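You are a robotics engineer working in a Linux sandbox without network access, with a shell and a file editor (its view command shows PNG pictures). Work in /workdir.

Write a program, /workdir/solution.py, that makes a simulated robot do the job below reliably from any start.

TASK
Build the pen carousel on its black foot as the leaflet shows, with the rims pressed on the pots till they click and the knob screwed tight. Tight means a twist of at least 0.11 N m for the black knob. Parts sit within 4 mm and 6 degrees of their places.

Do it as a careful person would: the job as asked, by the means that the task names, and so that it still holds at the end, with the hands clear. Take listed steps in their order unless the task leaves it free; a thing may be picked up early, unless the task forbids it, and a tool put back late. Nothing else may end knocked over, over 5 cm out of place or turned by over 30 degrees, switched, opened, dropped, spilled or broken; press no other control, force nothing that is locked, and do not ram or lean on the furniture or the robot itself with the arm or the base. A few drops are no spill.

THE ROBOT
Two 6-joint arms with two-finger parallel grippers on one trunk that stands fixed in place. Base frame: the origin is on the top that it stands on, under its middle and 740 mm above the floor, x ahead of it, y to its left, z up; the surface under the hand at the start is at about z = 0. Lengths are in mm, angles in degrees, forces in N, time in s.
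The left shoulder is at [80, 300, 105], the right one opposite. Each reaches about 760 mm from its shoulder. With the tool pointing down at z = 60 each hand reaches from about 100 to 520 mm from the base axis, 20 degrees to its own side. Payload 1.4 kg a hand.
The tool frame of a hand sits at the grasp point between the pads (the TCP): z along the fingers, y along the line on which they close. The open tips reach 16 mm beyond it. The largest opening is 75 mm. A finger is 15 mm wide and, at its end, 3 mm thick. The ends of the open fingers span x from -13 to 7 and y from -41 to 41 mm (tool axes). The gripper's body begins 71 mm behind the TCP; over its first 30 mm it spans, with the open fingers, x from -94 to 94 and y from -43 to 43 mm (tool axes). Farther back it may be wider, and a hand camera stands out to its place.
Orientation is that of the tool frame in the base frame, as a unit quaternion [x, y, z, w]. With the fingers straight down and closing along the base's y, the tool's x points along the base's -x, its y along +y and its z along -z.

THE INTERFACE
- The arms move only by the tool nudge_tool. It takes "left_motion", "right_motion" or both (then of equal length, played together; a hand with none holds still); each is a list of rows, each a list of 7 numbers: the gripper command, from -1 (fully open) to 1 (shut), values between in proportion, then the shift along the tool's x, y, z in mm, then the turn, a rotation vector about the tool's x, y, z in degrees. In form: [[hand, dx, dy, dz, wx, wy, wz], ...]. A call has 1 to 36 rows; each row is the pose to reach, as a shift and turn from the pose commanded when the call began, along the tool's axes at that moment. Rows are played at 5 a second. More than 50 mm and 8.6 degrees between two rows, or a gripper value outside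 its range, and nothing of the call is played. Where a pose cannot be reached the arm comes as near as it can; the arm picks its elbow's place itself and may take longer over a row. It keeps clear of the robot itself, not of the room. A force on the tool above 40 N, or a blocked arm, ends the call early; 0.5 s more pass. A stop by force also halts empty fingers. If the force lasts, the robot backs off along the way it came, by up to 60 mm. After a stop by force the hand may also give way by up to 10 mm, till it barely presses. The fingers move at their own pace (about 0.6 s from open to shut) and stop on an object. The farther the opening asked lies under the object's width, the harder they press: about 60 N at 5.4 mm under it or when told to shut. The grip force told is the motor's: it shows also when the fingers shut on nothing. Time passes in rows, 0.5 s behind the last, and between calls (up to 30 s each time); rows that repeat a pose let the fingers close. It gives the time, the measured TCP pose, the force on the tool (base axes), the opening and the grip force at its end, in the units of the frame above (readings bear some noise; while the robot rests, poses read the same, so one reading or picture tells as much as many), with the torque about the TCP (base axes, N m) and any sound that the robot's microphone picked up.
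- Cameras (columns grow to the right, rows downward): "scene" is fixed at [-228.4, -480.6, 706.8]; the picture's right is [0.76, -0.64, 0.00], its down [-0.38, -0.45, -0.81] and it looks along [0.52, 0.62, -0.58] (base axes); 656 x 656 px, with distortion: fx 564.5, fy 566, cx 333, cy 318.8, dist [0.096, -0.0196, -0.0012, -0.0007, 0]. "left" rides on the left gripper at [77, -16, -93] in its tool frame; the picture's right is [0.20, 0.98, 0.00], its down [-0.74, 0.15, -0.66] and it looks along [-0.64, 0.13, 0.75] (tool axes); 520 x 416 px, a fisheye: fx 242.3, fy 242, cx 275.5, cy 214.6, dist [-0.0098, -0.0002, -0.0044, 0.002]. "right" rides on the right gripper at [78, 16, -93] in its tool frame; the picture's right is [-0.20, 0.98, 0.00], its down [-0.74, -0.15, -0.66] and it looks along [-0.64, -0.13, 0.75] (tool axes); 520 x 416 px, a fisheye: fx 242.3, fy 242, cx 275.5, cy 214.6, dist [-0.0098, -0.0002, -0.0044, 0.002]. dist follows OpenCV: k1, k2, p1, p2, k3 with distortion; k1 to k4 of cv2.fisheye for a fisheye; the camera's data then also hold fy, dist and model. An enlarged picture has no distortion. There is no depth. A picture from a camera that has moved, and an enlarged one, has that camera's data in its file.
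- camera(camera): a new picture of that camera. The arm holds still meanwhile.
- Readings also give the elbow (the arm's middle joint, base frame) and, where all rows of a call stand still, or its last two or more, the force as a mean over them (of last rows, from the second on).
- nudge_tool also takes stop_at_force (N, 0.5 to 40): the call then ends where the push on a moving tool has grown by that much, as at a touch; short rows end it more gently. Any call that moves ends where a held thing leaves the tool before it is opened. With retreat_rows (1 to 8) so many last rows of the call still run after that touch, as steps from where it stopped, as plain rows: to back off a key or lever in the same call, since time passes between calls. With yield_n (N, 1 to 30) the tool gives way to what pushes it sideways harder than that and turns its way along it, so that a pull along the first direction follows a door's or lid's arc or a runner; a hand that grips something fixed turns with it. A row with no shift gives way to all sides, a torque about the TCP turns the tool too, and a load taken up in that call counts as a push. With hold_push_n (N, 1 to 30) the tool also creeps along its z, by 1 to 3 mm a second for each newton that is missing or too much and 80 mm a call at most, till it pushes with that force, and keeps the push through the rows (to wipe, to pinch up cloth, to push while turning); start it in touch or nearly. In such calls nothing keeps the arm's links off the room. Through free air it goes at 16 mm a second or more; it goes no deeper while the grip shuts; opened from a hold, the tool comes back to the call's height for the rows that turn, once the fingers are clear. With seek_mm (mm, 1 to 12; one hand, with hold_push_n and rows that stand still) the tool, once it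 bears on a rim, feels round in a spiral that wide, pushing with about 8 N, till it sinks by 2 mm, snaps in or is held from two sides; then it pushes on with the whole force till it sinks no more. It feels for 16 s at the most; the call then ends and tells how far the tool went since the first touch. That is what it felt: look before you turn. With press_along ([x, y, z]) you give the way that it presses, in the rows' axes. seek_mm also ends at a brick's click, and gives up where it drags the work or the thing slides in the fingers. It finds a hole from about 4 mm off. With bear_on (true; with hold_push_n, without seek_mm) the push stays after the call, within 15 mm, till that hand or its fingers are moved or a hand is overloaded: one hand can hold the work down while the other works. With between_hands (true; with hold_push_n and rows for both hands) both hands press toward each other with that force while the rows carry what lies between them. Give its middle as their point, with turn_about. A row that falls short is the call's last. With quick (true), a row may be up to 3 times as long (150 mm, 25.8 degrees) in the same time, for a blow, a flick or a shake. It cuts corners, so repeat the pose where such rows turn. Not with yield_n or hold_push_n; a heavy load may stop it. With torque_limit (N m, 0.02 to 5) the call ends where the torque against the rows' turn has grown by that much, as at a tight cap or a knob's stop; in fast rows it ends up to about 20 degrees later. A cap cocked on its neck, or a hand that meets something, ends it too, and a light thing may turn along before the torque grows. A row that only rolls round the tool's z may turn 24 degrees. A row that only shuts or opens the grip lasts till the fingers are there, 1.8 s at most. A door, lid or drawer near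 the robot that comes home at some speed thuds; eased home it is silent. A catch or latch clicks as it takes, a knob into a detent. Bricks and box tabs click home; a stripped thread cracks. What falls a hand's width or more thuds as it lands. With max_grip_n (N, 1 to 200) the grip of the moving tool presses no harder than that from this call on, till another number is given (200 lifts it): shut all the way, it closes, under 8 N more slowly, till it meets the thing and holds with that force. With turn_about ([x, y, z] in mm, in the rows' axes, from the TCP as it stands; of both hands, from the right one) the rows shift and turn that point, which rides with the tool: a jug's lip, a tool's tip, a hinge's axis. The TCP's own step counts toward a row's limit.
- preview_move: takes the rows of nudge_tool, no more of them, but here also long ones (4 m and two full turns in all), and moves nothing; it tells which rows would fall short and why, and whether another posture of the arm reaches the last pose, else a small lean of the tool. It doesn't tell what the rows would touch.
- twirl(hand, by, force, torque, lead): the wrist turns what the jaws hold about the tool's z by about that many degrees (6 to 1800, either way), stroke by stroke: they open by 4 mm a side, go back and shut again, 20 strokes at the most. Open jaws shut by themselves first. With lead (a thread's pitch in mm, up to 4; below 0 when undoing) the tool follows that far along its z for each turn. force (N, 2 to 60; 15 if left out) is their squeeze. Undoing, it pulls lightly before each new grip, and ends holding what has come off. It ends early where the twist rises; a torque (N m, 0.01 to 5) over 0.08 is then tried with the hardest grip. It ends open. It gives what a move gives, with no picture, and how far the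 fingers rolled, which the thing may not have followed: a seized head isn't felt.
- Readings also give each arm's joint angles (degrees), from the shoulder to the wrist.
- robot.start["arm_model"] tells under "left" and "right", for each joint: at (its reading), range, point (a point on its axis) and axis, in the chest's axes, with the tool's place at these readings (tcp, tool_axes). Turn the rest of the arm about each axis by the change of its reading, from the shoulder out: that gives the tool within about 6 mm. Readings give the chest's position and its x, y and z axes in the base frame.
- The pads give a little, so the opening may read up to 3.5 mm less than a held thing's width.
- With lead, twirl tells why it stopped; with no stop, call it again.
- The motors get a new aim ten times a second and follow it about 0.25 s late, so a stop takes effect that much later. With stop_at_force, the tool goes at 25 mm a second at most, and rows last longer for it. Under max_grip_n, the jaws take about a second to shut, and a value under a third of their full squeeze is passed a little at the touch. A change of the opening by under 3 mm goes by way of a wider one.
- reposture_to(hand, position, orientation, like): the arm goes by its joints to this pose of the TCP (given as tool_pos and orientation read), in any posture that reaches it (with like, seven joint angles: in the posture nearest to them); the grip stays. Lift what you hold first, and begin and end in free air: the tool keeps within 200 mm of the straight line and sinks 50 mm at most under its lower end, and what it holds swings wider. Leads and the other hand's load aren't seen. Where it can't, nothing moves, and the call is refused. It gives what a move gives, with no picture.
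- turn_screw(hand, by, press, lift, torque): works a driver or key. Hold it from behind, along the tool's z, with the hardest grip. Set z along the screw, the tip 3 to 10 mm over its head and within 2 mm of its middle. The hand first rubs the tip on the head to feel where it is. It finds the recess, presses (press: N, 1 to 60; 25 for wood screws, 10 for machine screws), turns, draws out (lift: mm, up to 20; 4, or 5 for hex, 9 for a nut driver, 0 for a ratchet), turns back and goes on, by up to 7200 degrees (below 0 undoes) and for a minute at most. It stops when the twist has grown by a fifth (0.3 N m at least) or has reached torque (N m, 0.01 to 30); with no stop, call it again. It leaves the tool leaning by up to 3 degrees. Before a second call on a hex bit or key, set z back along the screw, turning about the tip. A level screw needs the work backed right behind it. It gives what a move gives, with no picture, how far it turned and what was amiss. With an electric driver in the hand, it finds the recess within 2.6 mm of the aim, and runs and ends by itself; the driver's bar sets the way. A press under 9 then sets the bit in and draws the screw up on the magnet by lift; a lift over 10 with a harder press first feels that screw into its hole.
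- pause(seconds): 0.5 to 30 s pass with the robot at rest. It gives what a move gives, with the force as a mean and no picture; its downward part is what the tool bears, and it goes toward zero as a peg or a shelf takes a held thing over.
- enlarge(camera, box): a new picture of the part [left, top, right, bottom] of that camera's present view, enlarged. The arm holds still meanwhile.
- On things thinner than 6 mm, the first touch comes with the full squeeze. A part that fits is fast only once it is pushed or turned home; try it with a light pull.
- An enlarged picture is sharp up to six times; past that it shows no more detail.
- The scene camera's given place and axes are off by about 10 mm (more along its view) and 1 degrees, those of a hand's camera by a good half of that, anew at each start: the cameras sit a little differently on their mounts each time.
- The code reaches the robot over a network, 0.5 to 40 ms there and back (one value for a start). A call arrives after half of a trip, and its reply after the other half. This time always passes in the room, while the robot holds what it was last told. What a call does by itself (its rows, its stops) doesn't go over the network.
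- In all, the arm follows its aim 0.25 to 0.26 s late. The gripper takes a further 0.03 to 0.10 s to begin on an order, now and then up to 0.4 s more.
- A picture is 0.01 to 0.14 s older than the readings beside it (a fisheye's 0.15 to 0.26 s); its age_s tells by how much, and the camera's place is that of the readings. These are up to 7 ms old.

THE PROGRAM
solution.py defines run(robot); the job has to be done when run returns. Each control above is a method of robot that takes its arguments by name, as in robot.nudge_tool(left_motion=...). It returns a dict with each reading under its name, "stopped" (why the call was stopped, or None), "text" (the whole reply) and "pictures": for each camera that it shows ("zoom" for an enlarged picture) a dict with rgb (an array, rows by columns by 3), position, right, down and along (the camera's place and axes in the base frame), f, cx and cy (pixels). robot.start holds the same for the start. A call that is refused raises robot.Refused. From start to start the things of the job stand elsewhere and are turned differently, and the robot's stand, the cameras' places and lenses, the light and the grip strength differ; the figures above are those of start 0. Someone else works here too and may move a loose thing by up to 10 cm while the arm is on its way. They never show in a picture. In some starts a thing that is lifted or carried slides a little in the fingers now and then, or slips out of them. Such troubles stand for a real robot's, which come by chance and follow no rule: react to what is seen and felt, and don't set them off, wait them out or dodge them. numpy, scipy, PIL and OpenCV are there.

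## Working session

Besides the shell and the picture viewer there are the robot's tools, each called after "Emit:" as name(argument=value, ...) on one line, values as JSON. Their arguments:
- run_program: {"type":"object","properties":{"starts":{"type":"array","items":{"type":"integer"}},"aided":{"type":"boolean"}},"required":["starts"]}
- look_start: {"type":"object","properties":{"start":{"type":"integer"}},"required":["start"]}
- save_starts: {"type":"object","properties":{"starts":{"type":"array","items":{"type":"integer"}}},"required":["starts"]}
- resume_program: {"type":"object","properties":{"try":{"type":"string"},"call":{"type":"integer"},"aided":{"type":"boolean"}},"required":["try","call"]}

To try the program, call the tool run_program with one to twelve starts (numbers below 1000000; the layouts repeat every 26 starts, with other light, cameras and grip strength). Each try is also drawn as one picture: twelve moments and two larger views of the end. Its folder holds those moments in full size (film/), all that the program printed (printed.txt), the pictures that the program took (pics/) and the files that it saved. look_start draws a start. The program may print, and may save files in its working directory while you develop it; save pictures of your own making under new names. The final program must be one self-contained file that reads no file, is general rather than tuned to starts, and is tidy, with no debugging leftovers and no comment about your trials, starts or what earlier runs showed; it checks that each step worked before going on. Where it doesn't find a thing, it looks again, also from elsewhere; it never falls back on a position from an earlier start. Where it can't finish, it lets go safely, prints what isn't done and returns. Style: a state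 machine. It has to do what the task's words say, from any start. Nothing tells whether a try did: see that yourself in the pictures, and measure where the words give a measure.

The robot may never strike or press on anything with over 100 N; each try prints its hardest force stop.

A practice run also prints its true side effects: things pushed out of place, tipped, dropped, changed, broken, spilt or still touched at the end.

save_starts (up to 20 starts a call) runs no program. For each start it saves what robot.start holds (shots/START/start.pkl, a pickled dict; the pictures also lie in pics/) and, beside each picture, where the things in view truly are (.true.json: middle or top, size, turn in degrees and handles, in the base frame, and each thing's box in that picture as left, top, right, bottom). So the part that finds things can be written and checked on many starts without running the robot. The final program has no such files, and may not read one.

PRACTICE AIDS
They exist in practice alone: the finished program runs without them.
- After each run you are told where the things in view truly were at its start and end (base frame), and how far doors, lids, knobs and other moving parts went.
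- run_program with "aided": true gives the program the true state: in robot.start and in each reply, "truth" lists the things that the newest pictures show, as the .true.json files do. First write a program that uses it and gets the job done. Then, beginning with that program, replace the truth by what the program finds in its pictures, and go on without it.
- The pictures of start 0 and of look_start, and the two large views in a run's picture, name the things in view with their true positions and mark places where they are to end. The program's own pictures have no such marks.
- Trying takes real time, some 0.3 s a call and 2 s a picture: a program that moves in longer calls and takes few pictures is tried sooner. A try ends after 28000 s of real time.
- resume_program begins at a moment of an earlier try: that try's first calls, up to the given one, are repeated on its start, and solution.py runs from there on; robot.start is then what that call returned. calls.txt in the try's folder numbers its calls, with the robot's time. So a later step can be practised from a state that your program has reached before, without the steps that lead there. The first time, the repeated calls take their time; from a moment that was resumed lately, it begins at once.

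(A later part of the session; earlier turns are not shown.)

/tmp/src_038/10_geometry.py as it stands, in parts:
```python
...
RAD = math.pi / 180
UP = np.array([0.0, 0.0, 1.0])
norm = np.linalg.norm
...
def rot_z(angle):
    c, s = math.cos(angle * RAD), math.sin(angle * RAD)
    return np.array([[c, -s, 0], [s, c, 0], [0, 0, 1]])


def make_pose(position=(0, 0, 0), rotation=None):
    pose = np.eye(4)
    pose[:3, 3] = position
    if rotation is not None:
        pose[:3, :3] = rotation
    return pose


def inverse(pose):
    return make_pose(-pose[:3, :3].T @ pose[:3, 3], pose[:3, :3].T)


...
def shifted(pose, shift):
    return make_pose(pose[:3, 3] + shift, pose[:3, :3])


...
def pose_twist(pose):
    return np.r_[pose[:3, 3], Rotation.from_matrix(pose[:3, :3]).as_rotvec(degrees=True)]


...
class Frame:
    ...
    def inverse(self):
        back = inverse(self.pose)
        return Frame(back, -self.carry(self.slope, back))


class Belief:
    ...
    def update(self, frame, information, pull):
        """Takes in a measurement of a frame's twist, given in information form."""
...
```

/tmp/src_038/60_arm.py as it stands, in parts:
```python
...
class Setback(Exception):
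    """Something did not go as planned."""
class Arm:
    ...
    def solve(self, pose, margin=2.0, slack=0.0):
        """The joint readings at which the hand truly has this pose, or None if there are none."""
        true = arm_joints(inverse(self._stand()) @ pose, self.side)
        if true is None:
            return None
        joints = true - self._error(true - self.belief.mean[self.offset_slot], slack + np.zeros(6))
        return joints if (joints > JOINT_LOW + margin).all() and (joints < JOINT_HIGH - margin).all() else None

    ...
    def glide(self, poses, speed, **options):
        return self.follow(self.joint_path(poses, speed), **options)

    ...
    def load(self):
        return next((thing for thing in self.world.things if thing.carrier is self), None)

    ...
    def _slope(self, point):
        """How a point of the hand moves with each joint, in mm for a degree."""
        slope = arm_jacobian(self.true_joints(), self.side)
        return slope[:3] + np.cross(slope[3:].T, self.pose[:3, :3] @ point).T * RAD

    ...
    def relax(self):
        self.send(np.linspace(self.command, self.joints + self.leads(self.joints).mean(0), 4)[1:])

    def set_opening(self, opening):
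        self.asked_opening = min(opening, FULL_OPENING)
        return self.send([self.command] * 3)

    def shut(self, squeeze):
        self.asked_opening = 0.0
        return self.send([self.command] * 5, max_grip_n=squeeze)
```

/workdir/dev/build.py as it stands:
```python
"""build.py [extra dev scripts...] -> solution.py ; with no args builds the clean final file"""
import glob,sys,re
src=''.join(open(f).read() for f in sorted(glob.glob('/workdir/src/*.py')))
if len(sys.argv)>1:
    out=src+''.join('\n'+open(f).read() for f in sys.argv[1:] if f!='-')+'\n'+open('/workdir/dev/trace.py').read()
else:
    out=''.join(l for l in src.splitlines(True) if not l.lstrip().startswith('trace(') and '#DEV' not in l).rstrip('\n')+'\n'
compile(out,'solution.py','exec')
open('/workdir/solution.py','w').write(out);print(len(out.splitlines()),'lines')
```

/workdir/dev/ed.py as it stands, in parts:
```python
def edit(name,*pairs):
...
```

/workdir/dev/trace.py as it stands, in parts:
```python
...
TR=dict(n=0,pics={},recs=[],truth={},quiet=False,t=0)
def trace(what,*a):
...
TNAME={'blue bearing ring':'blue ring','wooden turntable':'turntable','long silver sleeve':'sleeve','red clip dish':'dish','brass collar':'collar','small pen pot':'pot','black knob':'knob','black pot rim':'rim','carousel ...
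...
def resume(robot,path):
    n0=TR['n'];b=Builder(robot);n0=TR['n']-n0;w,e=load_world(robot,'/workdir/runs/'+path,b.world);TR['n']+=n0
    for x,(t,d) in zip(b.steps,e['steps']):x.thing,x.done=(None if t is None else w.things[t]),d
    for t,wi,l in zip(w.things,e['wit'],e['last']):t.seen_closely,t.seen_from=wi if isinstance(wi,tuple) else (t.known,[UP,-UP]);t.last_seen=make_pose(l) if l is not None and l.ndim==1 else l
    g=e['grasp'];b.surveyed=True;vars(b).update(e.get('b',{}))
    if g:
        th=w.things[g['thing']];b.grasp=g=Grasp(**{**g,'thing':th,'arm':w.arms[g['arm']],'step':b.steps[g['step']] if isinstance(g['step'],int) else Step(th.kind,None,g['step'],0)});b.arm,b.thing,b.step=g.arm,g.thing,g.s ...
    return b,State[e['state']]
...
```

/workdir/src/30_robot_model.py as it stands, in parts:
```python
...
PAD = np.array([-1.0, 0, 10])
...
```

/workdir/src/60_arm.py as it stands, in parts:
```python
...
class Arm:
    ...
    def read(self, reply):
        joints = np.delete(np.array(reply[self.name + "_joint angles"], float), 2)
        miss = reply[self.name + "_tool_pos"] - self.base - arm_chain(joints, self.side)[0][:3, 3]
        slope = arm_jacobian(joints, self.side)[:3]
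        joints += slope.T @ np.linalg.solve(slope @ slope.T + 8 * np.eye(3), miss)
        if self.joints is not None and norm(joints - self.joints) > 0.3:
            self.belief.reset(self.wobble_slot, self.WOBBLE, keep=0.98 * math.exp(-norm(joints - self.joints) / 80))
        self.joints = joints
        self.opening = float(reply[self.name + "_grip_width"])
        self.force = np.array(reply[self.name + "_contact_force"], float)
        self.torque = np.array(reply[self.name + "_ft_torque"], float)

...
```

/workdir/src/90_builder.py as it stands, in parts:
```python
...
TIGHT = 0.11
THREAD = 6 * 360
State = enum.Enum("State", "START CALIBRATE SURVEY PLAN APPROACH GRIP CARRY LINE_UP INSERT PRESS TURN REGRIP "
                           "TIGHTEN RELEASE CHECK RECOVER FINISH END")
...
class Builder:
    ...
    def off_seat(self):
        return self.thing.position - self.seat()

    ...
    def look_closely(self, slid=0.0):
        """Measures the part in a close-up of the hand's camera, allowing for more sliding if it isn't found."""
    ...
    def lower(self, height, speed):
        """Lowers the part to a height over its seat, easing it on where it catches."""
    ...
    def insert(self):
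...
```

```bash
cd /workdir && cat src/50_world.py src/80_scout.py
```

```text
# ---------------------------------------------------------------------------------------------
# What is where
# ---------------------------------------------------------------------------------------------

class Thing:
    """A part. Its pose is kept relative to what carries it: a hand, another part or (None) the table."""

    def __init__(self, kind, belief):
        self.kind, self.belief, self.slot = kind, belief, belief.slot()
        self.last_seen = None
        self.forget()

    @property
    def known(self):
        return self.offset is not None

    @property
    def seen_twice(self):
        """Whether it has been seen from two sides, which a drawing of it would not pass."""
        return any(side @ self.seen_from[0] < math.cos(15 * RAD) for side in self.seen_from)

    @property
    def confirmed(self):
        return self.seen_closely and self.seen_twice

    @property
    def held(self):
        return isinstance(self.carrier, Arm)

    def put(self, offset, sigma, carrier=None):
        self.offset, self.carrier = offset, carrier
        self.belief.reset(self.slot, sigma)

    def lay(self, place, rotation, distance, settle=0.0):
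        """Puts it at rest on the table, within about a distance of a place."""
        pose = self.kind.at_rest(place, rotation)
        settle = max(settle, 2.0 if lies(pose) else 0.15)
        self.put(pose, 0)
        self.belief.cov[self.slot, self.slot] = self.kind.doubt(pose, [distance, distance, settle, settle, settle, 5])

    def lose(self):
        self.last_seen = make_pose(self.middle, self.pose[:3, :3])
        self.forget()

    def forget(self):
        self.carrier = self.offset = None
        self.built_in = self.seen_closely = False
        self.seen_from, self.way_up_evidence = [], 0.0

    def loosen(self, sigma):
        self.belief.loosen(self.slot, sigma)

    def may_have_moved(self, distance):
        """Allows for a nudge on the table; a part that has fallen may also have settled."""
        settle = distance * (self.last_seen is not None)
        sigma = [distance, distance, settle / 2, settle, settle, distance]
        self.belief.cov[self.slot, self.slot] += self.kind.doubt(self.pose, sigma)

    def may_have_slid(self, amount=1.0):
        """Allows for sliding between the pads, and for turning about the line that joins them."""
        self.offset = self.offset @ twist_pose(self.belief.mean[self.slot])
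        self.belief.mean[self.slot] = 0
        self.belief.loosen(self.slot, amount * np.array([2, 0.2, 2, 0.6, 4, 0.6]), shifted(self.offset, -PAD))
        self.loosen([0, 0, 0, 0, 0, 3 * amount * (self.kind is TURNTABLE)])

    def frame(self):
        own = Frame(self.offset) @ self.belief.frame(self.slot)
        return self.carrier.frame() @ own if self.carrier else own

    @property
    def pose(self):
        own = self.offset @ twist_pose(self.belief.mean[self.slot])
        return self.carrier.pose @ own if self.carrier else own

    @property
    def position(self):
        return self.pose[:3, 3]

    @property
    def middle(self):
        return transform(self.pose, self.kind.middle)

    def corners(self):
        span = (-self.kind.radius, self.kind.radius)
        return transform(self.pose, box_corners(span, span, (0, self.kind.height)) * [0.8, 0.8, 1])


class Camera:
    """A camera, fixed in the room or riding on an arm."""

    def __init__(self, robot, name, belief, arm=None):
        picture = robot.start["pictures"].get(name) or robot.camera(camera=name)["pictures"][name]
        self.robot, self.name, self.belief, self.arm = robot, name, belief, arm
        self.lens, self.cast = Lens(picture), colour_cast(picture)
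        self.mount = inverse(arm.read_pose()) @ picture_pose(picture) if arm else picture_pose(picture)
        self.slot = belief.slot([4.5, 4.5, 8, 0.4, 0.4, 0.4] if arm else [8, 8, 15, 0.7, 0.7, 0.7])

    def on_mount(self):
        return Frame(self.mount) @ self.belief.frame(self.slot)

    def frame(self):
        return self.arm.frame() @ self.on_mount() if self.arm else self.on_mount()

    def wide(self):
        return View(self.robot.camera(camera=self.name)["pictures"][self.name], self)

    def enlarged(self, middle, size):
        size = int(np.clip(size, self.lens.size.max() / 6, self.lens.size.min()))
        left, top = (int(v) for v in np.clip(middle - size / 2, 0, self.lens.size - size))
        reply = self.robot.enlarge(camera=self.name, box=[left, top, left + size, top + size])
        return View(reply["pictures"]["zoom"], self)

    def close_up(self, points, margin=8):
        """An enlarged picture that shows these points, and at least 90 mm of the scene."""
        points = transform(inverse(self.frame().pose), points)
        pixels = np.clip(self.lens.project(points), 0, self.lens.size)
        least = 90 * self.lens.focal[0] / norm(points.mean(0))
        return self.enlarged((pixels.min(0) + pixels.max(0)) / 2, max(np.ptp(pixels, axis=0).max() + 2 * margin, least))


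class World:
    """The arms, cameras and parts, and how pictures correct what is believed of them."""

    GOOD_FIT, CLEAR_FIT = 0.5, 0.7

    def __init__(self, robot):
        self.belief = Belief()
        self.heard = ""
        self.failed_grasps = []
        self.arms = []
        self.arms += [Arm(robot, name, self) for name in ("left", "right")]
        self.scene = Camera(robot, "scene", self.belief)
        self.cameras = [self.scene] + [arm.camera for arm in self.arms]
        kinds = [FOOT, RING, TURNTABLE, POT, POT, POT, RIM, RIM, RIM, SLEEVE, DISH, COLLAR, KNOB]
        self.things = [Thing(kind, self.belief) for kind in kinds]
        self.foot, self.turntable = self.all(FOOT)[0], self.all(TURNTABLE)[0]
        self.posts, self.ground, self.fence = [], None, None
        self.sides = np.array([-425.0, 425.0])
        self.draw_fence()

    def other(self, arm):
        return self.arms[arm is self.arms[0]]

    def draw_fence(self):
        """Notes where there is sure to be no wall: over the ground that the robot and the parts take up."""
        def ring(columns):
            return [(x + radius * math.cos(angle), y + radius * math.sin(angle))
                    for x, y, radius, _ in columns for angle in np.arange(8) * math.pi / 4]

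        for thing in self.known():
            if thing.confirmed and not self.foot.built_in:
                self.sides = np.sort([*self.sides, thing.position[1] - 95, thing.position[1] + 95])[[0, -1]]
            if thing.confirmed and not thing.carrier:
                self.posts += ring(thing.kind.columns(thing.pose))
        stands = ring((x, arm.base[1], 60, 0) for arm in self.arms for x in (60, 260))
        self.ground = ConvexHull(self.posts or stands).equations
        self.fence = ConvexHull(self.posts + stands).equations
        for arm in self.arms:
            arm.choose_home()

    def all(self, kind):
        return [thing for thing in self.things if thing.kind is kind]

    def known(self):
        return [thing for thing in self.things if thing.known]

    def standing(self):
        """The loose parts that stand upright."""
        return [thing for thing in self.known() if not thing.built_in and not thing.held and lean(thing.pose) < 45]

    def layout(self):
        """The pose of each part that is known and not in a hand."""
        return {thing: thing.pose for thing in self.known() if not thing.held}

    def screen(self, camera, but=None):
        """A function that tells which points the arms and the known parts hide from a camera."""
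        eye = camera.frame().pose[:3, 3]
        parts = [(kind, inverse(thing.pose), transform(thing.pose, UP * kind.height / 2))
                 for thing in self.known() if thing is not but
                 for kind in [thing.kind] + [POST_BLUR] * (thing is self.foot)]
        hands = [(inverse(arm.pose), arm.opening, 0.7 if arm is camera.arm else 2.0) for arm in self.arms]
        balls = np.vstack([arm.shadow_balls(with_camera=arm is not camera.arm) for arm in self.arms] + [MAST_BALLS])

        def passes_within(points, centres, radii):
            ray = points - eye
            share = np.clip((centres - eye) @ ray.T / (ray ** 2).sum(1), 0, 1)
            return norm(eye + share[..., None] * ray - centres[:, None], axis=2) < radii[:, None]

        def hidden(points):
            result = passes_within(points, balls[:, :3], balls[:, 3]).any(0)
            for back, opening, margin in hands:
                result |= gripper_hides(transform(back, points), transform(back, eye), opening, margin)
            for kind, back, middle in parts:
                if passes_within(points, middle[None], np.hypot([kind.radius], kind.height / 2)).any():
                    result |= kind.hides(transform(back, points), transform(back, eye))
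            return result

        return hidden

    def match(self, view, kind, pose, spread, hidden, least=0.3, guesses=2, promise=0.0, tinged=False, trust=0.0):
        """Looks for a part near a pose, given in the camera's axes.

        A `tinged` one mirrors another's colour, and `trust` makes up for colour that is lost in glare.
        Gives the share of its outline that would show there, and the best fit or None.
        """
        camera = view.camera.frame().pose
        pixel = norm(transform(pose, UP * kind.height / 2)) / view.lens.focal[0]

        def showing(at, points):
            chosen = view.lens.shows(transform(at, points))
            if chosen.any():
                chosen[chosen] = ~hidden(transform(camera @ at, points[chosen]))
            return chosen

        def whole_outline(at):
            return kind.outline(inverse(at)[:3, 3], max(2.5 * pixel, kind.radius / 16))

        def outline_at(at):
            outline = whole_outline(at)
            return outline.only(showing(at, outline.points))

        def skin_at(at):
            skin = kind.facing(inverse(at)[:3, 3])
            return skin[showing(at, skin)]

        if kind.radius < 4 * pixel or not view.lens.shows(transform(pose, [0 * UP, kind.height * UP]), -200).any():
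            return 0.0, None
        outline = whole_outline(pose)
        chosen = showing(pose, outline.points)
        seen = float(chosen.mean())
        if seen < least or chosen.sum() < 14:
            return 0.0, None
        skin = skin_at(pose)
        colour = kind.colour if len(skin) > 5 and not tinged else None
        found, step = view.guesses(pose, spread, outline.only(chosen), skin, colour, guesses)
        starts = [(twist, 1.6 * step) for twist, score in found if score > max(promise, 0.7 * found[0][1])]
        if not promise and not (step < 2 and any(not twist.any() for twist, _ in starts)):
            starts.append((np.zeros(6), min(1.6 * step, 3 + 0.7 / pixel)))
        matches = list(filter(None, (view.fit(pose, spread, outline_at, *start) for start in starts)))
        for match in matches:
            at = pose @ twist_pose(match.twist)
            pixels = view.lens.project(transform(at, skin_at(at)))
            if len(pixels) > 5:
                match.colour = float(sample(view.colour_map(kind.colour), pixels[None]).mean()) + trust
        return seen, max(matches, key=lambda match: match.merit, default=None)

    def track(self, view, thing):
        """Measures a known part in a picture: True if it is there, False if not, None if it doesn't show."""
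        camera = view.camera.frame()
        frame = camera.inverse() @ thing.frame()
        spread = 1.5 * self.belief.spread(frame) + np.diag([0.3, 0.3, 0.3, 0.2, 0.2, 0.0]) ** 2
        tinged = thing.kind is COLLAR and any(dish.built_in and norm(dish.position - thing.position) < 40
                                              for dish in self.all(DISH))
        seen, match = self.match(view, thing.kind, frame.pose, spread, self.screen(view.camera, thing),
                                 tinged=tinged, trust=0.6 * (tinged or thing.seen_twice))
        found = match is not None and match.quality > self.GOOD_FIT and match.surprise < 25
        if match and match.quality > self.CLEAR_FIT and not found and not thing.carrier:
            thing.may_have_moved(3)
            found = True
        trace("track", self, view, thing, frame, seen, match, found)
        if found:
            self.belief.update(frame, match.information, match.pull)
            thing.seen_from.append(unit(camera.pose[:3, 3] - thing.position))
            thing.seen_closely |= view.lens.dist is None
            return True
        return False if seen > 0.55 else None

    def track_all(self, view, but=None):
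        """Measures every known part, those first that cannot be mistaken for another."""
        order = [TURNTABLE, DISH, RING, FOOT, COLLAR, POT, RIM, KNOB, SLEEVE]
        things = sorted(self.known(), key=lambda thing: order.index(thing.kind))
        return {thing: self.track(view, thing) for thing in things if thing is not but}

    def exposure(self, camera, thing):
        """The share of a part's outline that a camera can see."""
        eye = camera.frame().pose
        points = transform(thing.pose, thing.kind.outline(transform(inverse(thing.pose), eye[:3, 3]), 5).points)
        return float(np.mean(camera.lens.shows(transform(inverse(eye), points)) & ~self.screen(camera, thing)(points)))

    def close_ups(self, thing):
        """Close-ups of a part by each camera that can see it, the best placed first."""
        for exposure, _, camera in sorted(((self.exposure(c, thing), c.name, c) for c in self.cameras), reverse=True):
            if exposure > 0.3:
                yield camera.close_up(thing.corners(), 15)

    def close_looks(self, thing):
        for view in self.close_ups(thing):
            found = self.track(view, thing)
            if found is False and not thing.carrier:
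                thing.may_have_moved(4)
                found = self.track(view, thing)
            yield found

    def turned_over(self, thing):
        """Whether a part that was lost once turns out to be the other way up; if so, that is noted."""
        kind, lead = thing.kind, thing.way_up_evidence / 2
        if thing.last_seen is None or kind in (*TUBES, FOOT, TURNTABLE):
            return False
        over = make_pose(2 * kind.middle, rot_x(180))
        for view in self.close_ups(thing):
            pose, hidden = inverse(view.camera.frame().pose) @ thing.pose, self.screen(view.camera, thing)
            for sign, turn in ((1, np.eye(4)), (-1, over)):
                _, match = self.match(view, kind, pose @ turn, kind.doubt(thing.pose @ turn, [3, 3, 2, 2, 2, 2]), hidden)
                lead += sign * (match.support + 0.015 * (thing.pose @ turn)[2, 2] if match else 0)
                trace("flip", kind.name, view.camera.name, sign, round(lean(thing.pose @ turn)), match and int(100 * match.support))
        thing.way_up_evidence = abs(lead)
        if lead < 0:
            thing.lay(thing.middle, (thing.pose @ over)[:3, :3], 3)
        return lead < 0

    def inspect(self, thing):
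        """Takes close-ups of a part until one shows it. Answers like track."""
        answer = None
        for result in self.close_looks(thing):
            if result:
                return True
            answer = answer if result is None else False
        return answer

    def find_fingers(self, arm):
        """Measures where the camera sits on the hand by the outline of the open fingers."""
        outline = finger_outline(arm.opening)
        view = arm.camera.close_up(transform(arm.pose, outline.points), margin=20)
        frame = arm.camera.on_mount().inverse()

        def outline_at(at):
            return outline.only(view.lens.shows(transform(at, outline.points)))

        for width in (1, 2, 4):
            spread = width * self.belief.spread(frame) + 0.01 * np.eye(6)
            starts, step = view.guesses(frame.pose, spread, outline, count=6)
            matches = [view.fit(frame.pose, spread, outline_at, twist, 1.6 * step) for twist, _ in starts]
            match = max(filter(None, matches), key=lambda match: match.support, default=None)
            trace("fingers", arm, match)
            if match and match.support > 0.8:
                self.belief.update(frame, match.information, match.pull)
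                return True
        return False

    def candidates(self, view, thing, spots):
        """Where a picture may show a missing part near these spots: (quality, pose in the camera's axes)."""
        camera, kind, fallen = view.camera.frame().pose, thing.kind, thing.last_seen is not None
        back, hidden = inverse(camera), self.screen(view.camera)
        middles = transform(back, spots + kind.middle)
        pixels, scales = view.lens.project(middles), view.lens.focal[0] / norm(middles, axis=1)
        telltale = view.colour_map("black" if kind is SLEEVE else kind.colour)
        least = 25 * (not fallen) if kind is SLEEVE else 0.45 * kind.radius ** 2
        found = []
        for index in np.flatnonzero(view.lens.shows(middles, -20)):
            reach = (SPOT_STEP * 0.7 + kind.radius) * scales[index]
            (left, top), (right, bottom) = np.maximum([pixels[index] - reach, pixels[index] + reach], 0).astype(int)
            if telltale[top:bottom, left:right].sum() < least * scales[index] ** 2:
                continue
            for rotation in kind.attitudes(thing.last_seen):
                pose = kind.at_rest(spots[index], rotation)
                spread = kind.doubt(pose, [SPOT_STEP / 4.6, SPOT_STEP / 4.6, 0.5, 0.5, 0.5, 10])
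                _, match = self.match(view, kind, back @ pose, spread, lambda points: np.zeros(len(points), bool), promise=0.2)
                if match is None or match.quality < 0.25:
                    continue
                pose = pose @ twist_pose(match.twist)
                ray = transform(inverse(pose), camera[:3, 3]) * 0.02
                spread = kind.doubt(pose, [1.5, 1.5, 0.5, 1 + 5 * fallen, 1 + 5 * fallen, 3])
                spread[:3, :3] += np.outer(ray, ray)
                seen, match = self.match(view, kind, back @ pose, spread, hidden, least=0.4, guesses=1)
                if match and match.quality * (0.75 + 0.25 * seen) > self.GOOD_FIT:
                    found.append((match.quality * (0.75 + 0.25 * seen), back @ pose @ twist_pose(match.twist)))
        return found

    def adopt(self, thing, view, pose):
        """Takes a candidate, with its pose in the camera's axes, for a missing part. Tells whether it holds up."""
        camera, kind, fallen = view.camera.frame(), thing.kind, thing.last_seen is not None
        eye, middle = camera.pose[:3, 3], transform(camera.pose @ pose, kind.middle)
        rotation = (camera.pose @ pose)[:3, :3]
        height = transform(kind.at_rest(middle, rotation), kind.middle)[2]
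        place = eye + (middle - eye) * (eye[2] - height) / max(eye[2] - middle[2], 1)
        for settle in (0, 7) if fallen else (0,):
            thing.lay(place, rotation, 20, settle)
            frame = camera.inverse() @ thing.frame() @ Frame(make_pose(kind.middle))
            ray = np.r_[unit(inverse(frame.pose)[:3, 3]), 0, 0, 0]
            self.belief.update(frame, (np.diag([1, 1, 1, 0, 0, 0]) - np.outer(ray, ray)) / 2, np.zeros(6))
            if self.track(view, thing):
                return True
        return False


SPOT_STEP = 50.0
MAST_BALLS = np.array([(0, 0, z, 24) for z in range(60, 900, 25)] + [(0, 0, 25, 50)], float)


# ---------------------------------------------------------------------------------------------
# Finding the parts
# ---------------------------------------------------------------------------------------------

class Scout:
    """Looks for the parts whose places aren't known, and has each find confirmed from a second side."""

    TILE = 150.0

    def __init__(self, world):
        self.world = world
        spots = np.array([(x, y, 0) for x in np.arange(0, 800, SPOT_STEP) for y in np.arange(-700, 701, SPOT_STEP)])
        self.spots = spots[cdist(spots, [arm.base for arm in world.arms]).min(1) < 740]
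        self.mistakes, self.sought = [], set()

    def missing(self):
        return [thing for thing in self.world.things if not thing.known]

    def middle(self):
        known = self.world.known()
        return np.mean([thing.position for thing in known], 0) if known else np.array([350.0, 0, 0])

    def _occupied(self, kind, middle, but=None):
        """Whether another part is there. A part that has fallen may lie on the wide, flat ones."""
        fallen = any(thing.last_seen is not None for thing in self.world.all(kind))
        return any(norm(thing.middle - middle) < (0.5 if fallen else 0.8) * (thing.kind.radius + kind.radius)
                   for thing in self.world.known()
                   if thing is not but and not (fallen and thing.kind in (FOOT, TURNTABLE)))

    def _repeats(self, kind, middle, eye):
        """Whether a known part of that kind lies in the same line of sight."""
        return any(thing.known and norm(np.cross(thing.middle - eye, unit(middle - eye))) < kind.radius / 2
                   for thing in self.world.all(kind))

    def _suspicion(self, kind, pose):
        """What a find loses in quality for not being upright, and for being like earlier ones that were wrong."""
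        return 0.05 * (lean(pose) > 45) + 0.15 * sum(
            kind is other and norm((pose - wrong)[:3, 3]) < 20 and pose[:3, 2] @ wrong[:3, 2] > 0.7
            for other, wrong in self.mistakes)

    def dismiss(self, thing):
        trace("dropped", thing.kind.name, thing.middle)
        self.mistakes.append((thing.kind, thing.pose))
        thing.forget()

    def scan(self, view, spots):
        """Takes the best candidates in a picture for the missing parts, first for those that were lost."""
        wanted = sorted(self.missing(), key=lambda thing: thing.last_seen is None)
        eye = view.camera.frame().pose
        found = [(quality - self._suspicion(kind, eye @ pose), kind, pose)
                 for kind, thing in {thing.kind: thing for thing in reversed(wanted)}.items()
                 for quality, pose in self.world.candidates(view, thing, spots)]
        for quality, kind, pose in sorted(found, key=lambda item: -item[0]):
            thing = next((thing for thing in wanted if thing.kind is kind and not thing.known), None)
            middle = transform(view.camera.frame().pose @ pose, kind.middle)
            if thing and quality > 0.45 and not self._occupied(kind, middle) and not self._repeats(kind, middle, eye[:3, 3]):
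                trace("found", kind.name, middle, round(lean(view.camera.frame().pose @ pose)), int(100 * quality))
                if not self.world.adopt(thing, view, pose):
                    thing.forget()

    def scan_tiles(self, camera, spots):
        """Goes over the spots in enlarged pictures, in their order. Gives those that are hidden."""
        spots = spots[camera.lens.shows(transform(inverse(camera.frame().pose), spots))]
        hidden = self.world.screen(camera)(spots + 15 * UP)
        spots, skipped = spots[~hidden], spots[hidden]
        while len(spots) and self.missing():
            near = spots[norm(spots - spots[0], axis=1) < 1.5 * self.TILE]
            inside = norm(spots - (near.mean(0) + spots[0]) / 2, axis=1) < self.TILE
            corners = (spots[inside, None] + box_corners((-40, 40), (-40, 40), (0, 60))).reshape(-1, 3)
            self.scan(camera.close_up(corners), self.spots[cdist(self.spots, spots[inside]).min(1) < 1.1 * SPOT_STEP])
            spots = spots[~inside]
        return skipped

    def confirm(self):
        """Drops the finds that close-ups don't bear out."""
        for thing in [thing for thing in self.world.known() if not thing.confirmed]:
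            self.world.turned_over(thing)
            looks, results = self.world.close_looks(thing), []
            while not thing.confirmed and len(results) < len(self.world.cameras):
                results.append(next(looks, None))
            refuted = not thing.confirmed and results.count(False) >= max(results.count(True), 1)
            if refuted or self._occupied(thing.kind, thing.middle, but=thing):
                self.dismiss(thing)
        self.world.draw_fence()

    def around(self, middles, radius):
        gaps = cdist(self.spots[:, :2], np.array(middles)[:, :2]).min(1)
        return self.spots[np.argsort(gaps)][:np.sum(gaps < radius)]

    def look_from(self, arm, turn, distance, height, swivel, tilt):
        """Looks with a hand's camera from a stance toward the parts, or one farther out if that isn't free."""
        world = self.world
        planner = Planner(world, arm, arm.opening, world.layout())
        bearing = heading(self.middle() - arm.base) + turn * arm.side
        for farther in (0, 40, 80, 120):
            pose = stance_pose(arm, [bearing, distance + farther, height, swivel * arm.side, tilt, 0])
            if planner.check(pose)[0] > 15 and planner.way(pose):
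                arm.travel(pose)
                self.look_round(arm)
                return

    def look_round(self, arm):
        for camera in (arm.camera, self.world.scene):
            if camera.arm or self.missing():
                view = camera.wide()
                self.world.track_all(view)
                self.scan(view, self.around([self.middle()], 450))

    def lookouts(self, points):
        """Yields (arm, pose, which of these points on the table its camera would show) for free poses all round."""
        world = self.world
        low = 140 if world.foot.known else 200
        for arm in world.arms:
            planner = Planner(world, arm, arm.opening, world.layout(), alone=True)
            for bearing, distance, (height, tilt), swivel in itertools.product(
                    range(-75, 76, 25), (160, 250, 360, 480), ((low, 0), (235, 30)), (-50, 0, 50)):
                pose = stance_pose(arm, [bearing, distance, height, swivel, tilt, 0])
                gap, awkward = planner.check(pose)
                if gap > 15 and awkward < 3:
                    camera, back = pose @ arm.camera.on_mount().pose, inverse(pose)
                    eye = camera[:3, 3]
                    shown = arm.camera.lens.shows(transform(inverse(camera), points), 25) & (norm(points - eye, axis=1) < 420)
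                    shown &= ~gripper_hides(transform(back, points), transform(back, eye), arm.opening, 5)
                    yield arm, pose, shown & ~planner.hides(points, eye)

    def tour(self, hints):
        """Yields an arm and a pose for each further look, so as to see most of the likely places not seen yet."""
        world = self.world
        points = (self.spots[:, None] + box_corners((-12, 12), (-12, 12), (10,))).reshape(-1, 3)
        gaps = cdist(points, hints or [thing.position for thing in world.known()] or [self.middle()]).min(1)
        points, chances = points[gaps < 300], np.exp(-gaps[gaps < 300] / 70)
        chances[~world.screen(world.scene)(points)] *= 0.15
        lookouts = list(self.lookouts(points))
        while lookouts:
            lookouts.sort(key=lambda lookout: chances @ lookout[2])
            arm, pose, shown = lookouts.pop()
            world.other(arm).go_home()
            if Planner(world, arm, arm.opening, world.layout()).way(pose):
                chances[shown] *= 0.15
                yield arm, pose

    def survey(self):
        """Finds the parts in the scene camera, then lets each hand look at them, which calibrates it."""
        world = self.world
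        self.scan(world.scene.wide(), self.spots)
        self.scan_tiles(world.scene, self.around([self.middle()], 330 if len(world.known()) > 3 else 900))
        for arm in world.arms:
            self.look_from(arm, 8, 175, 245, 0, 35)
            self.look_from(arm, -12, 200, 215, 20, 22)
            arm.go_home()
            self.look_round(arm)
        self.confirm()

    def search(self, needed):
        """Looks for missing parts: where they were last, then all round, then from other places.

        Parts that were sought in vain before get only a glance, till one of their kind is needed.
        """
        world = self.world
        if not needed and self.sought.issuperset(self.missing()):
            self.scan(world.scene.wide(), self.around([self.middle()], 450))
            self.confirm()
            return
        hints = [thing.last_seen[:3, 3] for thing in self.missing() if thing.last_seen is not None]
        hidden = {}
        for spots in ([self.around(hints, 140)] if hints else []) + [self.around([self.middle()], 380)]:
            for camera in world.cameras:
                if self.missing():
                    hidden[camera] = self.scan_tiles(camera, spots)
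                    self.confirm()
        for arm, pose in itertools.islice(self.tour(hints), 10 * bool(self.missing())):
            arm.travel(pose)
            self.look_round(arm)
            hidden[world.scene] = self.scan_tiles(world.scene, hidden[world.scene])
            self.confirm()
            if not self.missing():
                break
        self.sought = set(self.missing())
        if self.sought:
            self.mistakes = []
```

```bash
cd /workdir && cat > /tmp/e1.py <<'EOF'
import sys; sys.path.insert(0,'/workdir/dev')
from ed import edit
edit('geometry','import enum\n','import contextlib\nimport enum\n')
edit('60_arm','''    def push(self, joints, force, point):
        """Strains the soft joints from these readings so that a point of the hand pushes with a force."""
        strain = force @ self._slope(point) / RAD / 1000 / self.STIFFNESS
        leads = self.leads(joints)
''','''    def _strain(self, force, point):
        """How far the commands must lie beyond the soft joints for a point of the hand to push with a force."""
        return force @ self._slope(point) / RAD / 1000 / self.STIFFNESS

    @contextlib.contextmanager
    def pushing(self, force):
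        """Keeps the pads pushing with a force through the moves that are made meanwhile."""
        strain = self._strain(force, PAD)
        self.lead += strain
        try:
            self.relax()
            yield
        finally:
            self.lead -= strain
            self.relax()

    def push(self, joints, force, point):
        """Makes a point of the hand push with a force from where these joint readings put it."""
        strain, leads = self._strain(force, point), self.leads(joints)
''')
edit('builder',('''        """Turns on in small steps, reading the twist''','''        return State.REGRIP

    def release'''),'''        """Turns on in small steps while holding the foot down. The twist shows in how far the soft wrist lags."""
        arm, start, axis = self.arm, self.arm.pose, self.thing.position
        self.screwed += 2 * self.grasp.sweep
        twists, tight = [0.0] * 7, False
        with arm.pushing(-6 * UP):
            for turn in np.arange(2, 2 * self.grasp.sweep, 2):
                pose = make_pose(axis, rot_z(-turn)) @ shifted(start, -axis)
                arm.glide([pose], 20, free=False)
                twists.append(-pose_twist(pose @ inverse(arm.pose))[5] * arm.TWIST_PER_DEGREE)
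                trace("step", turn, round(twists[-1], 2), arm.torque, arm.force)
                tight = min(twists[-3:]) > 2.6 * TIGHT or np.median(twists[-15:]) > 2 * TIGHT
                if tight:
                    break
        if not tight:
            self.snug = twists[-1] > TIGHT / 2 or self.screwed > 1.15 * THREAD
            return State.REGRIP
        self.look_closely(slid=0.3)
        if self.off_seat()[2] > 2.5:
            raise Setback("the knob is stuck over its seat")
        return State.RELEASE

    def release''')
EOF
python3 /tmp/e1.py; sed -n '/def tighten/,/def check/p' src/90_builder.py; cat dev/ed.py
```

```text
    def tighten(self):
        """Turns on in small steps while holding the foot down. The twist shows in how far the soft wrist lags."""
        arm, start, axis = self.arm, self.arm.pose, self.thing.position
        self.screwed += 2 * self.grasp.sweep
        twists, tight = [0.0] * 7, False
        with arm.pushing(-6 * UP):
            for turn in np.arange(2, 2 * self.grasp.sweep, 2):
                pose = make_pose(axis, rot_z(-turn)) @ shifted(start, -axis)
                arm.glide([pose], 20, free=False)
                twists.append(-pose_twist(pose @ inverse(arm.pose))[5] * arm.TWIST_PER_DEGREE)
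                trace("step", turn, round(twists[-1], 2), arm.torque, arm.force)
                tight = min(twists[-3:]) > 2.6 * TIGHT or np.median(twists[-15:]) > 2 * TIGHT
                if tight:
                    break
        if not tight:
            self.snug = twists[-1] > TIGHT / 2 or self.screwed > 1.15 * THREAD
            return State.REGRIP
        self.look_closely(slid=0.3)
        if self.off_seat()[2] > 2.5:
            raise Setback("the knob is stuck over its seat")
        return State.RELEASE

    def release        return State.REGRIP

    def release(self):
        arm, thing, step = self.arm, self.thing, self.step
        pose = thing.pose
        arm.set_opening(thing.kind.width + 12)
        turns = thing.kind is TURNTABLE
        if step.support:
            yaw = heading((inverse(step.support.pose) @ pose)[:3, 0])
            thing.put(make_pose(step.seat, rot_z(yaw)), [0.5, 0.5, 1, 0.7, 0.7, 4 * turns], step.support)
        else:
            toppled = transform(pose, thing.kind.middle - TOPPLE * thing.kind.radius * thing.kind.flat * UP)
            thing.lay(toppled, pose[:3, :3], 12 if 25 < lean(pose) < 155 else 3)
        top = max(step.depth + 12, thing.kind.height - thing.kind.grip_height + 24)
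        arm.rise(max(self.seat()[2] + top - pose[2, 3], 28 + thing.kind.radius * lies(pose)), 16)
        return State.CHECK

    def check(self):
def edit(name,*pairs):
    import glob
    p=glob.glob(f'/workdir/src/*{name}*.py')[0];s=open(p).read()
    for old,new in zip(pairs[::2],pairs[1::2]):
        if isinstance(old,tuple):
            i=s.index(old[0]);j=s.index(old[1],i+1) if old[1] else len(s);s=s[:i]+new+s[j:]
        else:
            assert s.count(old)==1,(s.count(old),old);s=s.replace(old,new)
    open(p,'w').write(s)
```

```bash
cd /workdir && cat > /tmp/e2.py <<'EOF'
import sys; sys.path.insert(0,'/workdir/dev')
from ed import edit
edit('builder','''    def release        return State.REGRIP

''','')
EOF
python3 /tmp/e2.py
cat > dev/x12.py <<'EOF'

CK={20:596,21:634,22:592,23:559,24:582,25:689,41:704,62:645}
def run(robot):
    def d(s):
        D=pickle.load(open(f'/workdir/runs/038_start{s}/ck{CK[s]}.pkl','rb'))
        return sum(norm(D['arms'][i]['joints']-np.delete(robot.start[n+'_joint angles'],2)) for i,n in enumerate(('left','right')))
    s0=min(CK,key=d);print('X start',s0,d(s0))
    self,s=resume(robot,f'038_start{s0}/ck{CK[s0]}.pkl');arm,w,thing=self.arm,self.world,self.thing
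    def rep(tag):
        robot.camera(camera='left');T={TNAME.get(x['name']):x for x in TR['truth']}
        if 'foot' not in T:robot.camera(camera='right');T.update({TNAME.get(x['name']):x for x in TR['truth']})
        print('X',tag,'T',arm.torque,'F',arm.force,'knob',T['knob']['yaw'],T['knob']['centre'],'foot',T.get('foot',{}).get('yaw'),w.heard)
    rep('start')
    while s is not State.RELEASE:s=getattr(self,s.name.lower())();rep(s)
    arm.set_opening(42);rep('open')
    arm.shut(40);rep('shut')
    start,axis=arm.pose,thing.position
    with arm.pushing(-6*UP):
        for turn in np.arange(2,62,2):
            pose=make_pose(axis,rot_z(turn))@shifted(start,-axis)
            if arm.solve(pose) is None:break
            arm.glide([pose],20,free=False)
            tw=pose_twist(pose@inverse(arm.pose))[5]*arm.TWIST_PER_DEGREE
            rep((int(turn),round(float(tw),2)))
            if turn>=26:break
EOF
python3 dev/build.py dev/x12.py
```

```text
2685 lines
```

Emit:
resume_program(try="038_start24", call=582, aided=true)

```text
start 24: the program ran to its end; ended at 1037 s after 51 calls; force stops 0; side effects: carousel knob is still touched; picture: runs/043_start24/film.png
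truly, at the start (base frame, mm): blue bearing ring middle [453.0, 318.0, 6.0], turned -18.0 degrees; wooden turntable middle [310.0, 320.0, 19.0], turned -90.0 degrees; long silver sleeve middle [103.0, 169.0, 31.0], turned 37.0 degrees; red clip dish middle [194.0, 161.0, 8.0], turned -168.0 degrees; brass collar middle [406.0, 39.0, 13.0], turned 46.0 degrees; small pen pot middle [460.0, 149.0, 43.0], turned -57.0 degrees; small pen pot middle [132.0, 66.0, 43.0], turned 108.0 degrees; small pen pot middle [540.0, -123.0, 43.0], turned -61.0 degrees; black knob middle [205.0, 13.0, 13.0], turned -155.0 degrees; black pot rim middle [248.0, -57.0, 6.0], turned 92.0 degrees; black pot rim middle [325.0, -72.0, 6.0], turned -89.0 degrees; black pot rim middle [412.0, -74.0, 6.0], turned -106.0 degrees; yellow foam core middle [365.0, -290.0, 7.0], turned -90.0 degrees; white sole plate middle [445.0, -290.0, 9.0], turned -90.0 degrees; grey felt pad middle [380.0, -182.0, 7.0], turned -90.0 degrees; eraser shell middle [285.0, -290.0, 10.0], turned -90.0 degrees
truly, at the end (base frame, mm): wooden turntable middle [300.0, 121.0, 47.0], turned -86.0 degrees; long silver sleeve middle [300.0, 121.0, 97.0], turned -23.0 degrees; red clip dish middle [300.0, 121.0, 136.0], turned -93.0 degrees; brass collar middle [300.0, 121.0, 145.0], turned 61.0 degrees; small pen pot middle [268.0, 167.0, 77.0], turned -75.0 degrees; small pen pot middle [275.0, 71.0, 77.0], turned 91.0 degrees; small pen pot middle [356.0, 124.0, 77.0], turned -125.0 degrees; black knob middle [300.0, 121.0, 172.0], turned -117.0 degrees; black pot rim middle [268.0, 167.0, 117.0], turned 105.0 degrees; black pot rim middle [275.0, 71.0, 117.0], turned -121.0 degrees; black pot rim middle [356.0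, 124.0, 117.0], turned -88.0 degrees; carousel foot middle [300.0, 120.0, 84.0], turned -90.0 degrees; round magnet middle [210.0, -220.0, 6.0], turned 90.0 degrees; round magnet middle [210.0, -275.0, 6.0], turned 90.0 degrees; eraser shell middle [285.0, -290.0, 10.0], turned -90.0 degrees; round magnet middle [210.0, -330.0, 6.0], turned 90.0 degrees
X (24, 0.0) T [ 0.07  0.03 -0.05] F [ 0.6 -0.3  4.2] knob -118.0 [300.0, 120.0, 172.0] foot -90.0 
X (26, 0.09) T [0.46 0.21 0.01] F [ 1.7 -2.9  3.9] knob -117.0 [300.0, 121.0, 172.0] foot -90.0 
real 178 cpu 2 calls 633 t 1037.4
```

```bash
cd /workdir && grep -E '^X|step|!!' runs/043_start24/trace.txt | cut -c1-200
```

```text
X start 24 0.08606177143285243
X start T [-0.01  0.01 -0.02] F [1.  0.7 1.3] knob -123.0 [300.0, 120.0, 172.0] foot -90.0 
  #588 t=990 step 2 0.16 [-0.3  -0.1   0.11] [0.2 0.8 5. ]
  #589 t=991 step 4 0.16 [-0.02 -0.08  0.15] [-0.8  0.6  5.2]
  #590 t=993 step 6 0.19 [-0.2  0.   0.2] [-0.3  0.9  4.8]
  #591 t=995 step 8 0.18 [ 0.04 -0.08  0.2 ] [-1.   0.6  4.8]
  #592 t=997 step 10 0.2 [ 0.03 -0.06  0.11] [-0.9  0.6  5.5]
  #593 t=998 step 12 0.2 [ 0.15 -0.08  0.15] [-1.8 -0.6  4.7]
  #594 t=1000 step 14 0.2 [ 0.07 -0.11  0.16] [-0.8 -0.3  4.9]
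  #595 t=1002 step 16 0.2 [ 0.05 -0.11  0.18] [-0.9  1.   4.7]
  #596 t=1004 step 18 0.32 [-0.07  0.05  0.4 ] [-0.5 -0.1  6.7]
  #597 t=1005 step 20 0.5 [ 0.28 -0.02  0.57] [-0.4 -2.1  6.5]
  #598 t=1007 step 22 0.6 [0.18 0.08 0.62] [-2.1  0.2  4.2]
X State.RELEASE T [0.1  0.02 0.21] F [-0.2 -0.5  0.2] knob -139.0 [300.0, 120.0, 172.0] foot -90.0 
X open T [0.   0.   0.01] F [-1.   0.6 -0.5] knob -139.0 [300.0, 120.0, 172.0] foot -90.0 
X shut T [ 0.01 -0.01  0.03] F [-0.4  0.1 -0.3] knob -139.0 [300.0, 120.0, 172.0] foot -90.0 
X (2, 0.12) T [ 0.03 -0.09 -0.1 ] F [ 1.1 -0.3  4.9] knob -138.0 [300.0, 120.0, 172.0] foot -90.0 
X (4, 0.19) T [ 0.11  0.01 -0.18] F [ 1.3 -1.   5.5] knob -137.0 [300.0, 120.0, 172.0] foot -90.0 
X (6, 0.15) T [ 0.1  -0.06 -0.17] F [-0.5  0.   5.4] knob -135.0 [300.0, 120.0, 172.0] foot -90.0 
X (8, 0.23) T [ 0.28  0.01 -0.08] F [-0.8 -0.4  3.5] knob -134.0 [300.0, 120.0, 172.0] foot -90.0 
X (10, 0.14) T [ 0.28 -0.07 -0.12] F [ 0.3 -1.   4.8] knob -132.0 [300.0, 120.0, 172.0] foot -90.0 
X (12, 0.24) T [ 0.33  0.05 -0.03] F [ 0.2 -0.8  5.2] knob -131.0 [300.0, 120.0, 172.0] foot -90.0 
X (14, 0.2) T [ 0.39 -0.05 -0.08] F [-0.5 -1.5  4. ] knob -129.0 [300.0, 120.0, 172.0] foot -90.0 
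X (16, 0.15) T [ 0.36 -0.02 -0.03] F [ 0.2 -0.9  4.5] knob -127.0 [300.0, 120.0, 172.0] foot -90.0 
X (18, 0.12) T [ 0.03  0.01 -0.12] F [ 1.4 -0.8  5. ] knob -125.0 [300.0, 120.0, 172.0] foot -90.0 
X (20, 0.16) T [ 0.37  0.12 -0.08] F [ 1.1 -1.7  3.5] knob -123.0 [300.0, 120.0, 172.0] foot -90.0 
X (22, 0.04) T [ 0.07  0.01 -0.03] F [ 1.1 -1.3  4.1] knob -121.0 [300.0, 120.0, 172.0] foot -90.0 
X (24, 0.0) T [ 0.07  0.03 -0.05] F [ 0.6 -0.3  4.2] knob -118.0 [300.0, 120.0, 172.0] foot -90.0 
X (26, 0.09) T [0.46 0.21 0.01] F [ 1.7 -2.9  3.9] knob -117.0 [300.0, 121.0, 172.0] foot -90.0 
```

```bash
cd /workdir && cat > /tmp/e3.py <<'EOF'
import sys; sys.path.insert(0,'/workdir/dev')
from ed import edit
edit('builder','''        """Turns on in small steps while holding the foot down. The twist shows in how far the soft wrist lags."""
''','''        """Turns on in small steps while pressing the foot on the table.

        The twist shows in how far the soft wrist lags. As friction blurs that, a lower reading has to last longer.
        """
''','[0.0] * 7, False','[0.0] * 12, False',
'''                tight = min(twists[-3:]) > 2.6 * TIGHT or np.median(twists[-15:]) > 2 * TIGHT
''','''                tight = any(np.median(twists[-steps:]) > times * TIGHT for steps, times in ((1, 4), (5, 2.6), (25, 2)))
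''')
EOF
python3 /tmp/e3.py; cat dev/x10.py; cat dev/plan0.py; python3 dev/build.py -; (python3 dev/plan0.py 10 22 > /tmp/p1.txt 2>&1 &  python3 dev/plan0.py 15 4 > /tmp/p2.txt 2>&1; wait); cat /tmp/p1.txt /tmp/p2.txt | cut -c1-170
```

```text
class Dropper(Builder):
    def __init__(s,robot):
        super().__init__(robot);s.rng=np.random.default_rng(int(abs(np.sum(robot.start['left_tool_pos']))*10)+1)
        s.todo=[RIM,DISH,RIM];s.dropping=False;s.tries=0
    def plan(s):
        w=s.world;s.tries+=1;s.arm=None
        if s.tries<6 and s.scout.missing():s.scout.search(needed=s.tries<3)
        if not w.foot.known:return State.END if s.tries>3 else State.PLAN
        w.foot.built_in=True;now=GraspPlanner(w,w.layout());g=None;s.dropping=False
        for t,p in now.layout.items():
            if lean(p)>45 and s.tries<6 and g is None:
                g=now.tumble(t)
                if g.cost==math.inf:print('TEST no tumble',t.kind.name);g=None
        if g is None:
            w.scene.wide()
            print('TEST result tries',s.tries,'missing',[t.kind.name for t in s.scout.missing()],'fallen',[t.kind.name for t,p in now.layout.items() if lean(p)>45],'true',[(TNAME[x['name']],x['tilt']) for x in ALL.values() if x['tilt']>10])
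            s.tries=s.setbacks=0
            while g is None:
                if not s.todo:return State.END
                k=s.todo.pop();ts=[t for t in w.standing() if t.kind is k and t.last_seen is None]
                for i in s.rng.permutation(len(ts)):
                    g=now.tumble(ts[i])
                    if g.cost<math.inf and g.tilt!=g.new_tilt:break
                    g=None
            s.dropping=True
        s.grasp=g;s.arm,s.thing,s.step,s.retries=g.arm,g.thing,g.step,0
        trace("PLAN","DROP" if s.dropping else "TUMBLE",g.thing.kind.name,g.thing.middle,round(lean(g.thing.pose)),"->",s.seat(),g.arm.name,g.tilt,g.pick_azimuth,g.place_azimuth,g.new_tilt,round(g.cost,1))
        w.other(s.arm).go_home();return State.APPROACH
    def check(s):
        if not s.dropping:return super().check()
        s.dropping=False;s.world.scene.wide();s.arm.camera.wide();print('TEST dropped',s.thing.kind.name,s.thing.middle,[(TNAME[x['name']],x['centre'],x['tilt']) for x in ALL.values() if x['tilt']>10])
        s.thing.lay(s.thing.middle,np.eye(3),3);s.thing.lose()
        raise Setback('let fall')
ALL={}
def run(robot):
    note=robot.note
    def note2(r):
        note(r)
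        for n in {x['name'] for x in r.get('truth') or [] if x['name'] in TNAME and r.get('pictures')}:
            ALL[n]=max((x for x in r['truth'] if x['name']==n),key=lambda x:x['tilt'])
    robot.note=note2
    Dropper(robot).run()
"""offline: start glide, homes, survey stances, and the whole plan on true layouts"""
exec(open('/workdir/dev/lib.py').read())
trace=lambda *a:0
def goto(w,a,pose,load=None,op=75):
    legs=Planner(w,a,op,w.layout(),load=load).way(pose)
    j=a.solve(pose,-20);a.joints=j;return legs is not None
for st in map(int,sys.argv[1:]):
    w=true_world(st);t0=time.time();out=[]
    f=Fake(st)
    for a in w.arms:
        keep=a.joints;a.read(f.start);start=pose_stance(a,a.pose)
        raised=start+[0,-30,max(0,160-start[2]),0,10,0];S=[start,raised,np.r_[raised[:2],HOME[2:]],HOME]
        P=Planner(w,a,75,w.layout());g=[P.check(p)[0] for x,y in zip(S,S[1:]) for p in stance_line(a,x,y)]
        a.joints=keep;mid=np.mean([t.position for t in w.known()],0);looks=[]
        for turn,d,h,sw,ti in((8,175,245,0,35),(-12,200,215,20,22)):
            looks.append([int(P.check(stance_pose(a,[heading(mid-a.base)+turn*a.side,d+fa,h,sw*a.side,ti,0]))[0]) for fa in(0,40,80,120)])
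        out.append(f"{a.name} glide {min(x for x in g if x>-90):.0f} home {pose_stance(a,a.home)[0]:.0f}/{P.check(a.home)[0]:.0f} {looks}")
    print(st,w.foot.position[:2],w.sides);out=[]
    steps=leaflet(w.foot);w.foot.built_in=True;n=0
    for a in w.arms:a.joints=a.solve(a.home)
    while not all(s.done for s in steps):
        t1=time.time()
        try:g=next_grasp(w,steps,n<8)
        finally:pass
        if g.cost==math.inf:out.append('!!none');break
        a,t,s=g.arm,g.thing,g.step;o=w.other(a);ok=goto(w,o,o.home) if norm(o.miss(o.home))>20 else True
        P0=t.pose;pick=hand_pose(t.position+t.kind.grip_height*UP,g.pick_azimuth,g.tilt)
        ok1=goto(w,a,pick_pose(t.kind,t.pose,g.pick_azimuth,g.tilt,32),op=min(75,t.kind.opening));a.joints=a.solve(pick);t.put(inverse(a.pose)@t.pose,0,a);a.joints=a.solve(pick_pose(t.kind,P0,g.pick_azimuth,g.tilt,32))
        seat=s.target(w.layout());place=hand_pose(seat+(t.kind.grip_height+s.depth+HOVER)*UP,g.place_azimuth,g.tilt)
        ok2=goto(w,a,place,t,t.kind.width);R=t.pose[:3,:3]
        if s.support:t.put(make_pose(s.seat,s.support.pose[:3,:3].T@R),0,s.support)
        else:t.put(make_pose(seat,R),0);n+=1
        s.thing,s.done,t.built_in=t,True,s.support is not None
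        out.append(f"{'' if s.support else 'ASIDE-'}{t.kind.name[-4:]}:{a.name[0]}{g.tilt}{'~%d'%g.sweep if g.sweep else ''}/{g.pick_cost:.1f}/{g.cost:.1f}{'' if ok and ok1 and ok2 else '!!way%d%d%d'%(ok,ok1,ok2)}"+(f"({time.time()-t1:.0f}s)" if time.time()-t1>8 else ''))
    print('   ',*out,f'{time.time()-t0:.0f}s',flush=True)
2662 lines
10 [509. 297.] [-425.  541.]
    ASIDE-dish:l30/0.1/1.8 ASIDE-eeve:l45/0.5/1.2(18s) ASIDE-llar:l53/3.6/6.8(17s) ring:l25/0.4/3.4 able:l40/0.0/1.6 pot:l25/0.0/1.8 pot:l45/0.0/1.3 pot:l30/0.0/0.3 rim:l
22 [300. 220.] [-425.  533.]
    ASIDE-knob:l-12/3.5/6.5(16s) ring:l35/0.1/2.1(11s) able:l35/0.1/1.6 pot:l20/0.0/0.4 pot:l35/0.2/0.8 pot:l45/0.0/0.6(10s) rim:l10/0.0/0.2 rim:l10/0.0/0.4 rim:l10/0.0/0
15 [250. 220.] [-425.  504.]
    ASIDE-llar:l0/1.0/2.5 ASIDE-knob:l-12/1.7/5.2(12s) ring:l35/0.2/2.2(12s) ASIDE-pot:l30/0.0/0.3 able:l35/0.1/1.6(9s) pot:l20/0.5/0.8 pot:l25/0.0/0.3(9s) pot:r30/0.0/0.
4 [509. 297.] [-425.  565.]
    ring:l30/0.0/2.1 ASIDE-pot:l30/0.0/0.3 ASIDE-eeve:l35/0.0/0.3(11s) able:l45/0.3/2.1 pot:l30/0.0/0.3 pot:l25/0.0/2.2 pot:l30/0.0/0.6 rim:l15/0.9/1.5 rim:l30/0.1/1.2 ri
```

```bash
cd /workdir && grep -c '!!' /tmp/p1.txt /tmp/p2.txt; df -h . | tail -1; du -sh runs; python3 dev/build.py -
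```

```text
/tmp/p1.txt:0
/tmp/p2.txt:0
/dev/vda        252G   14G   68G  17% /
13G	runs
2662 lines
```

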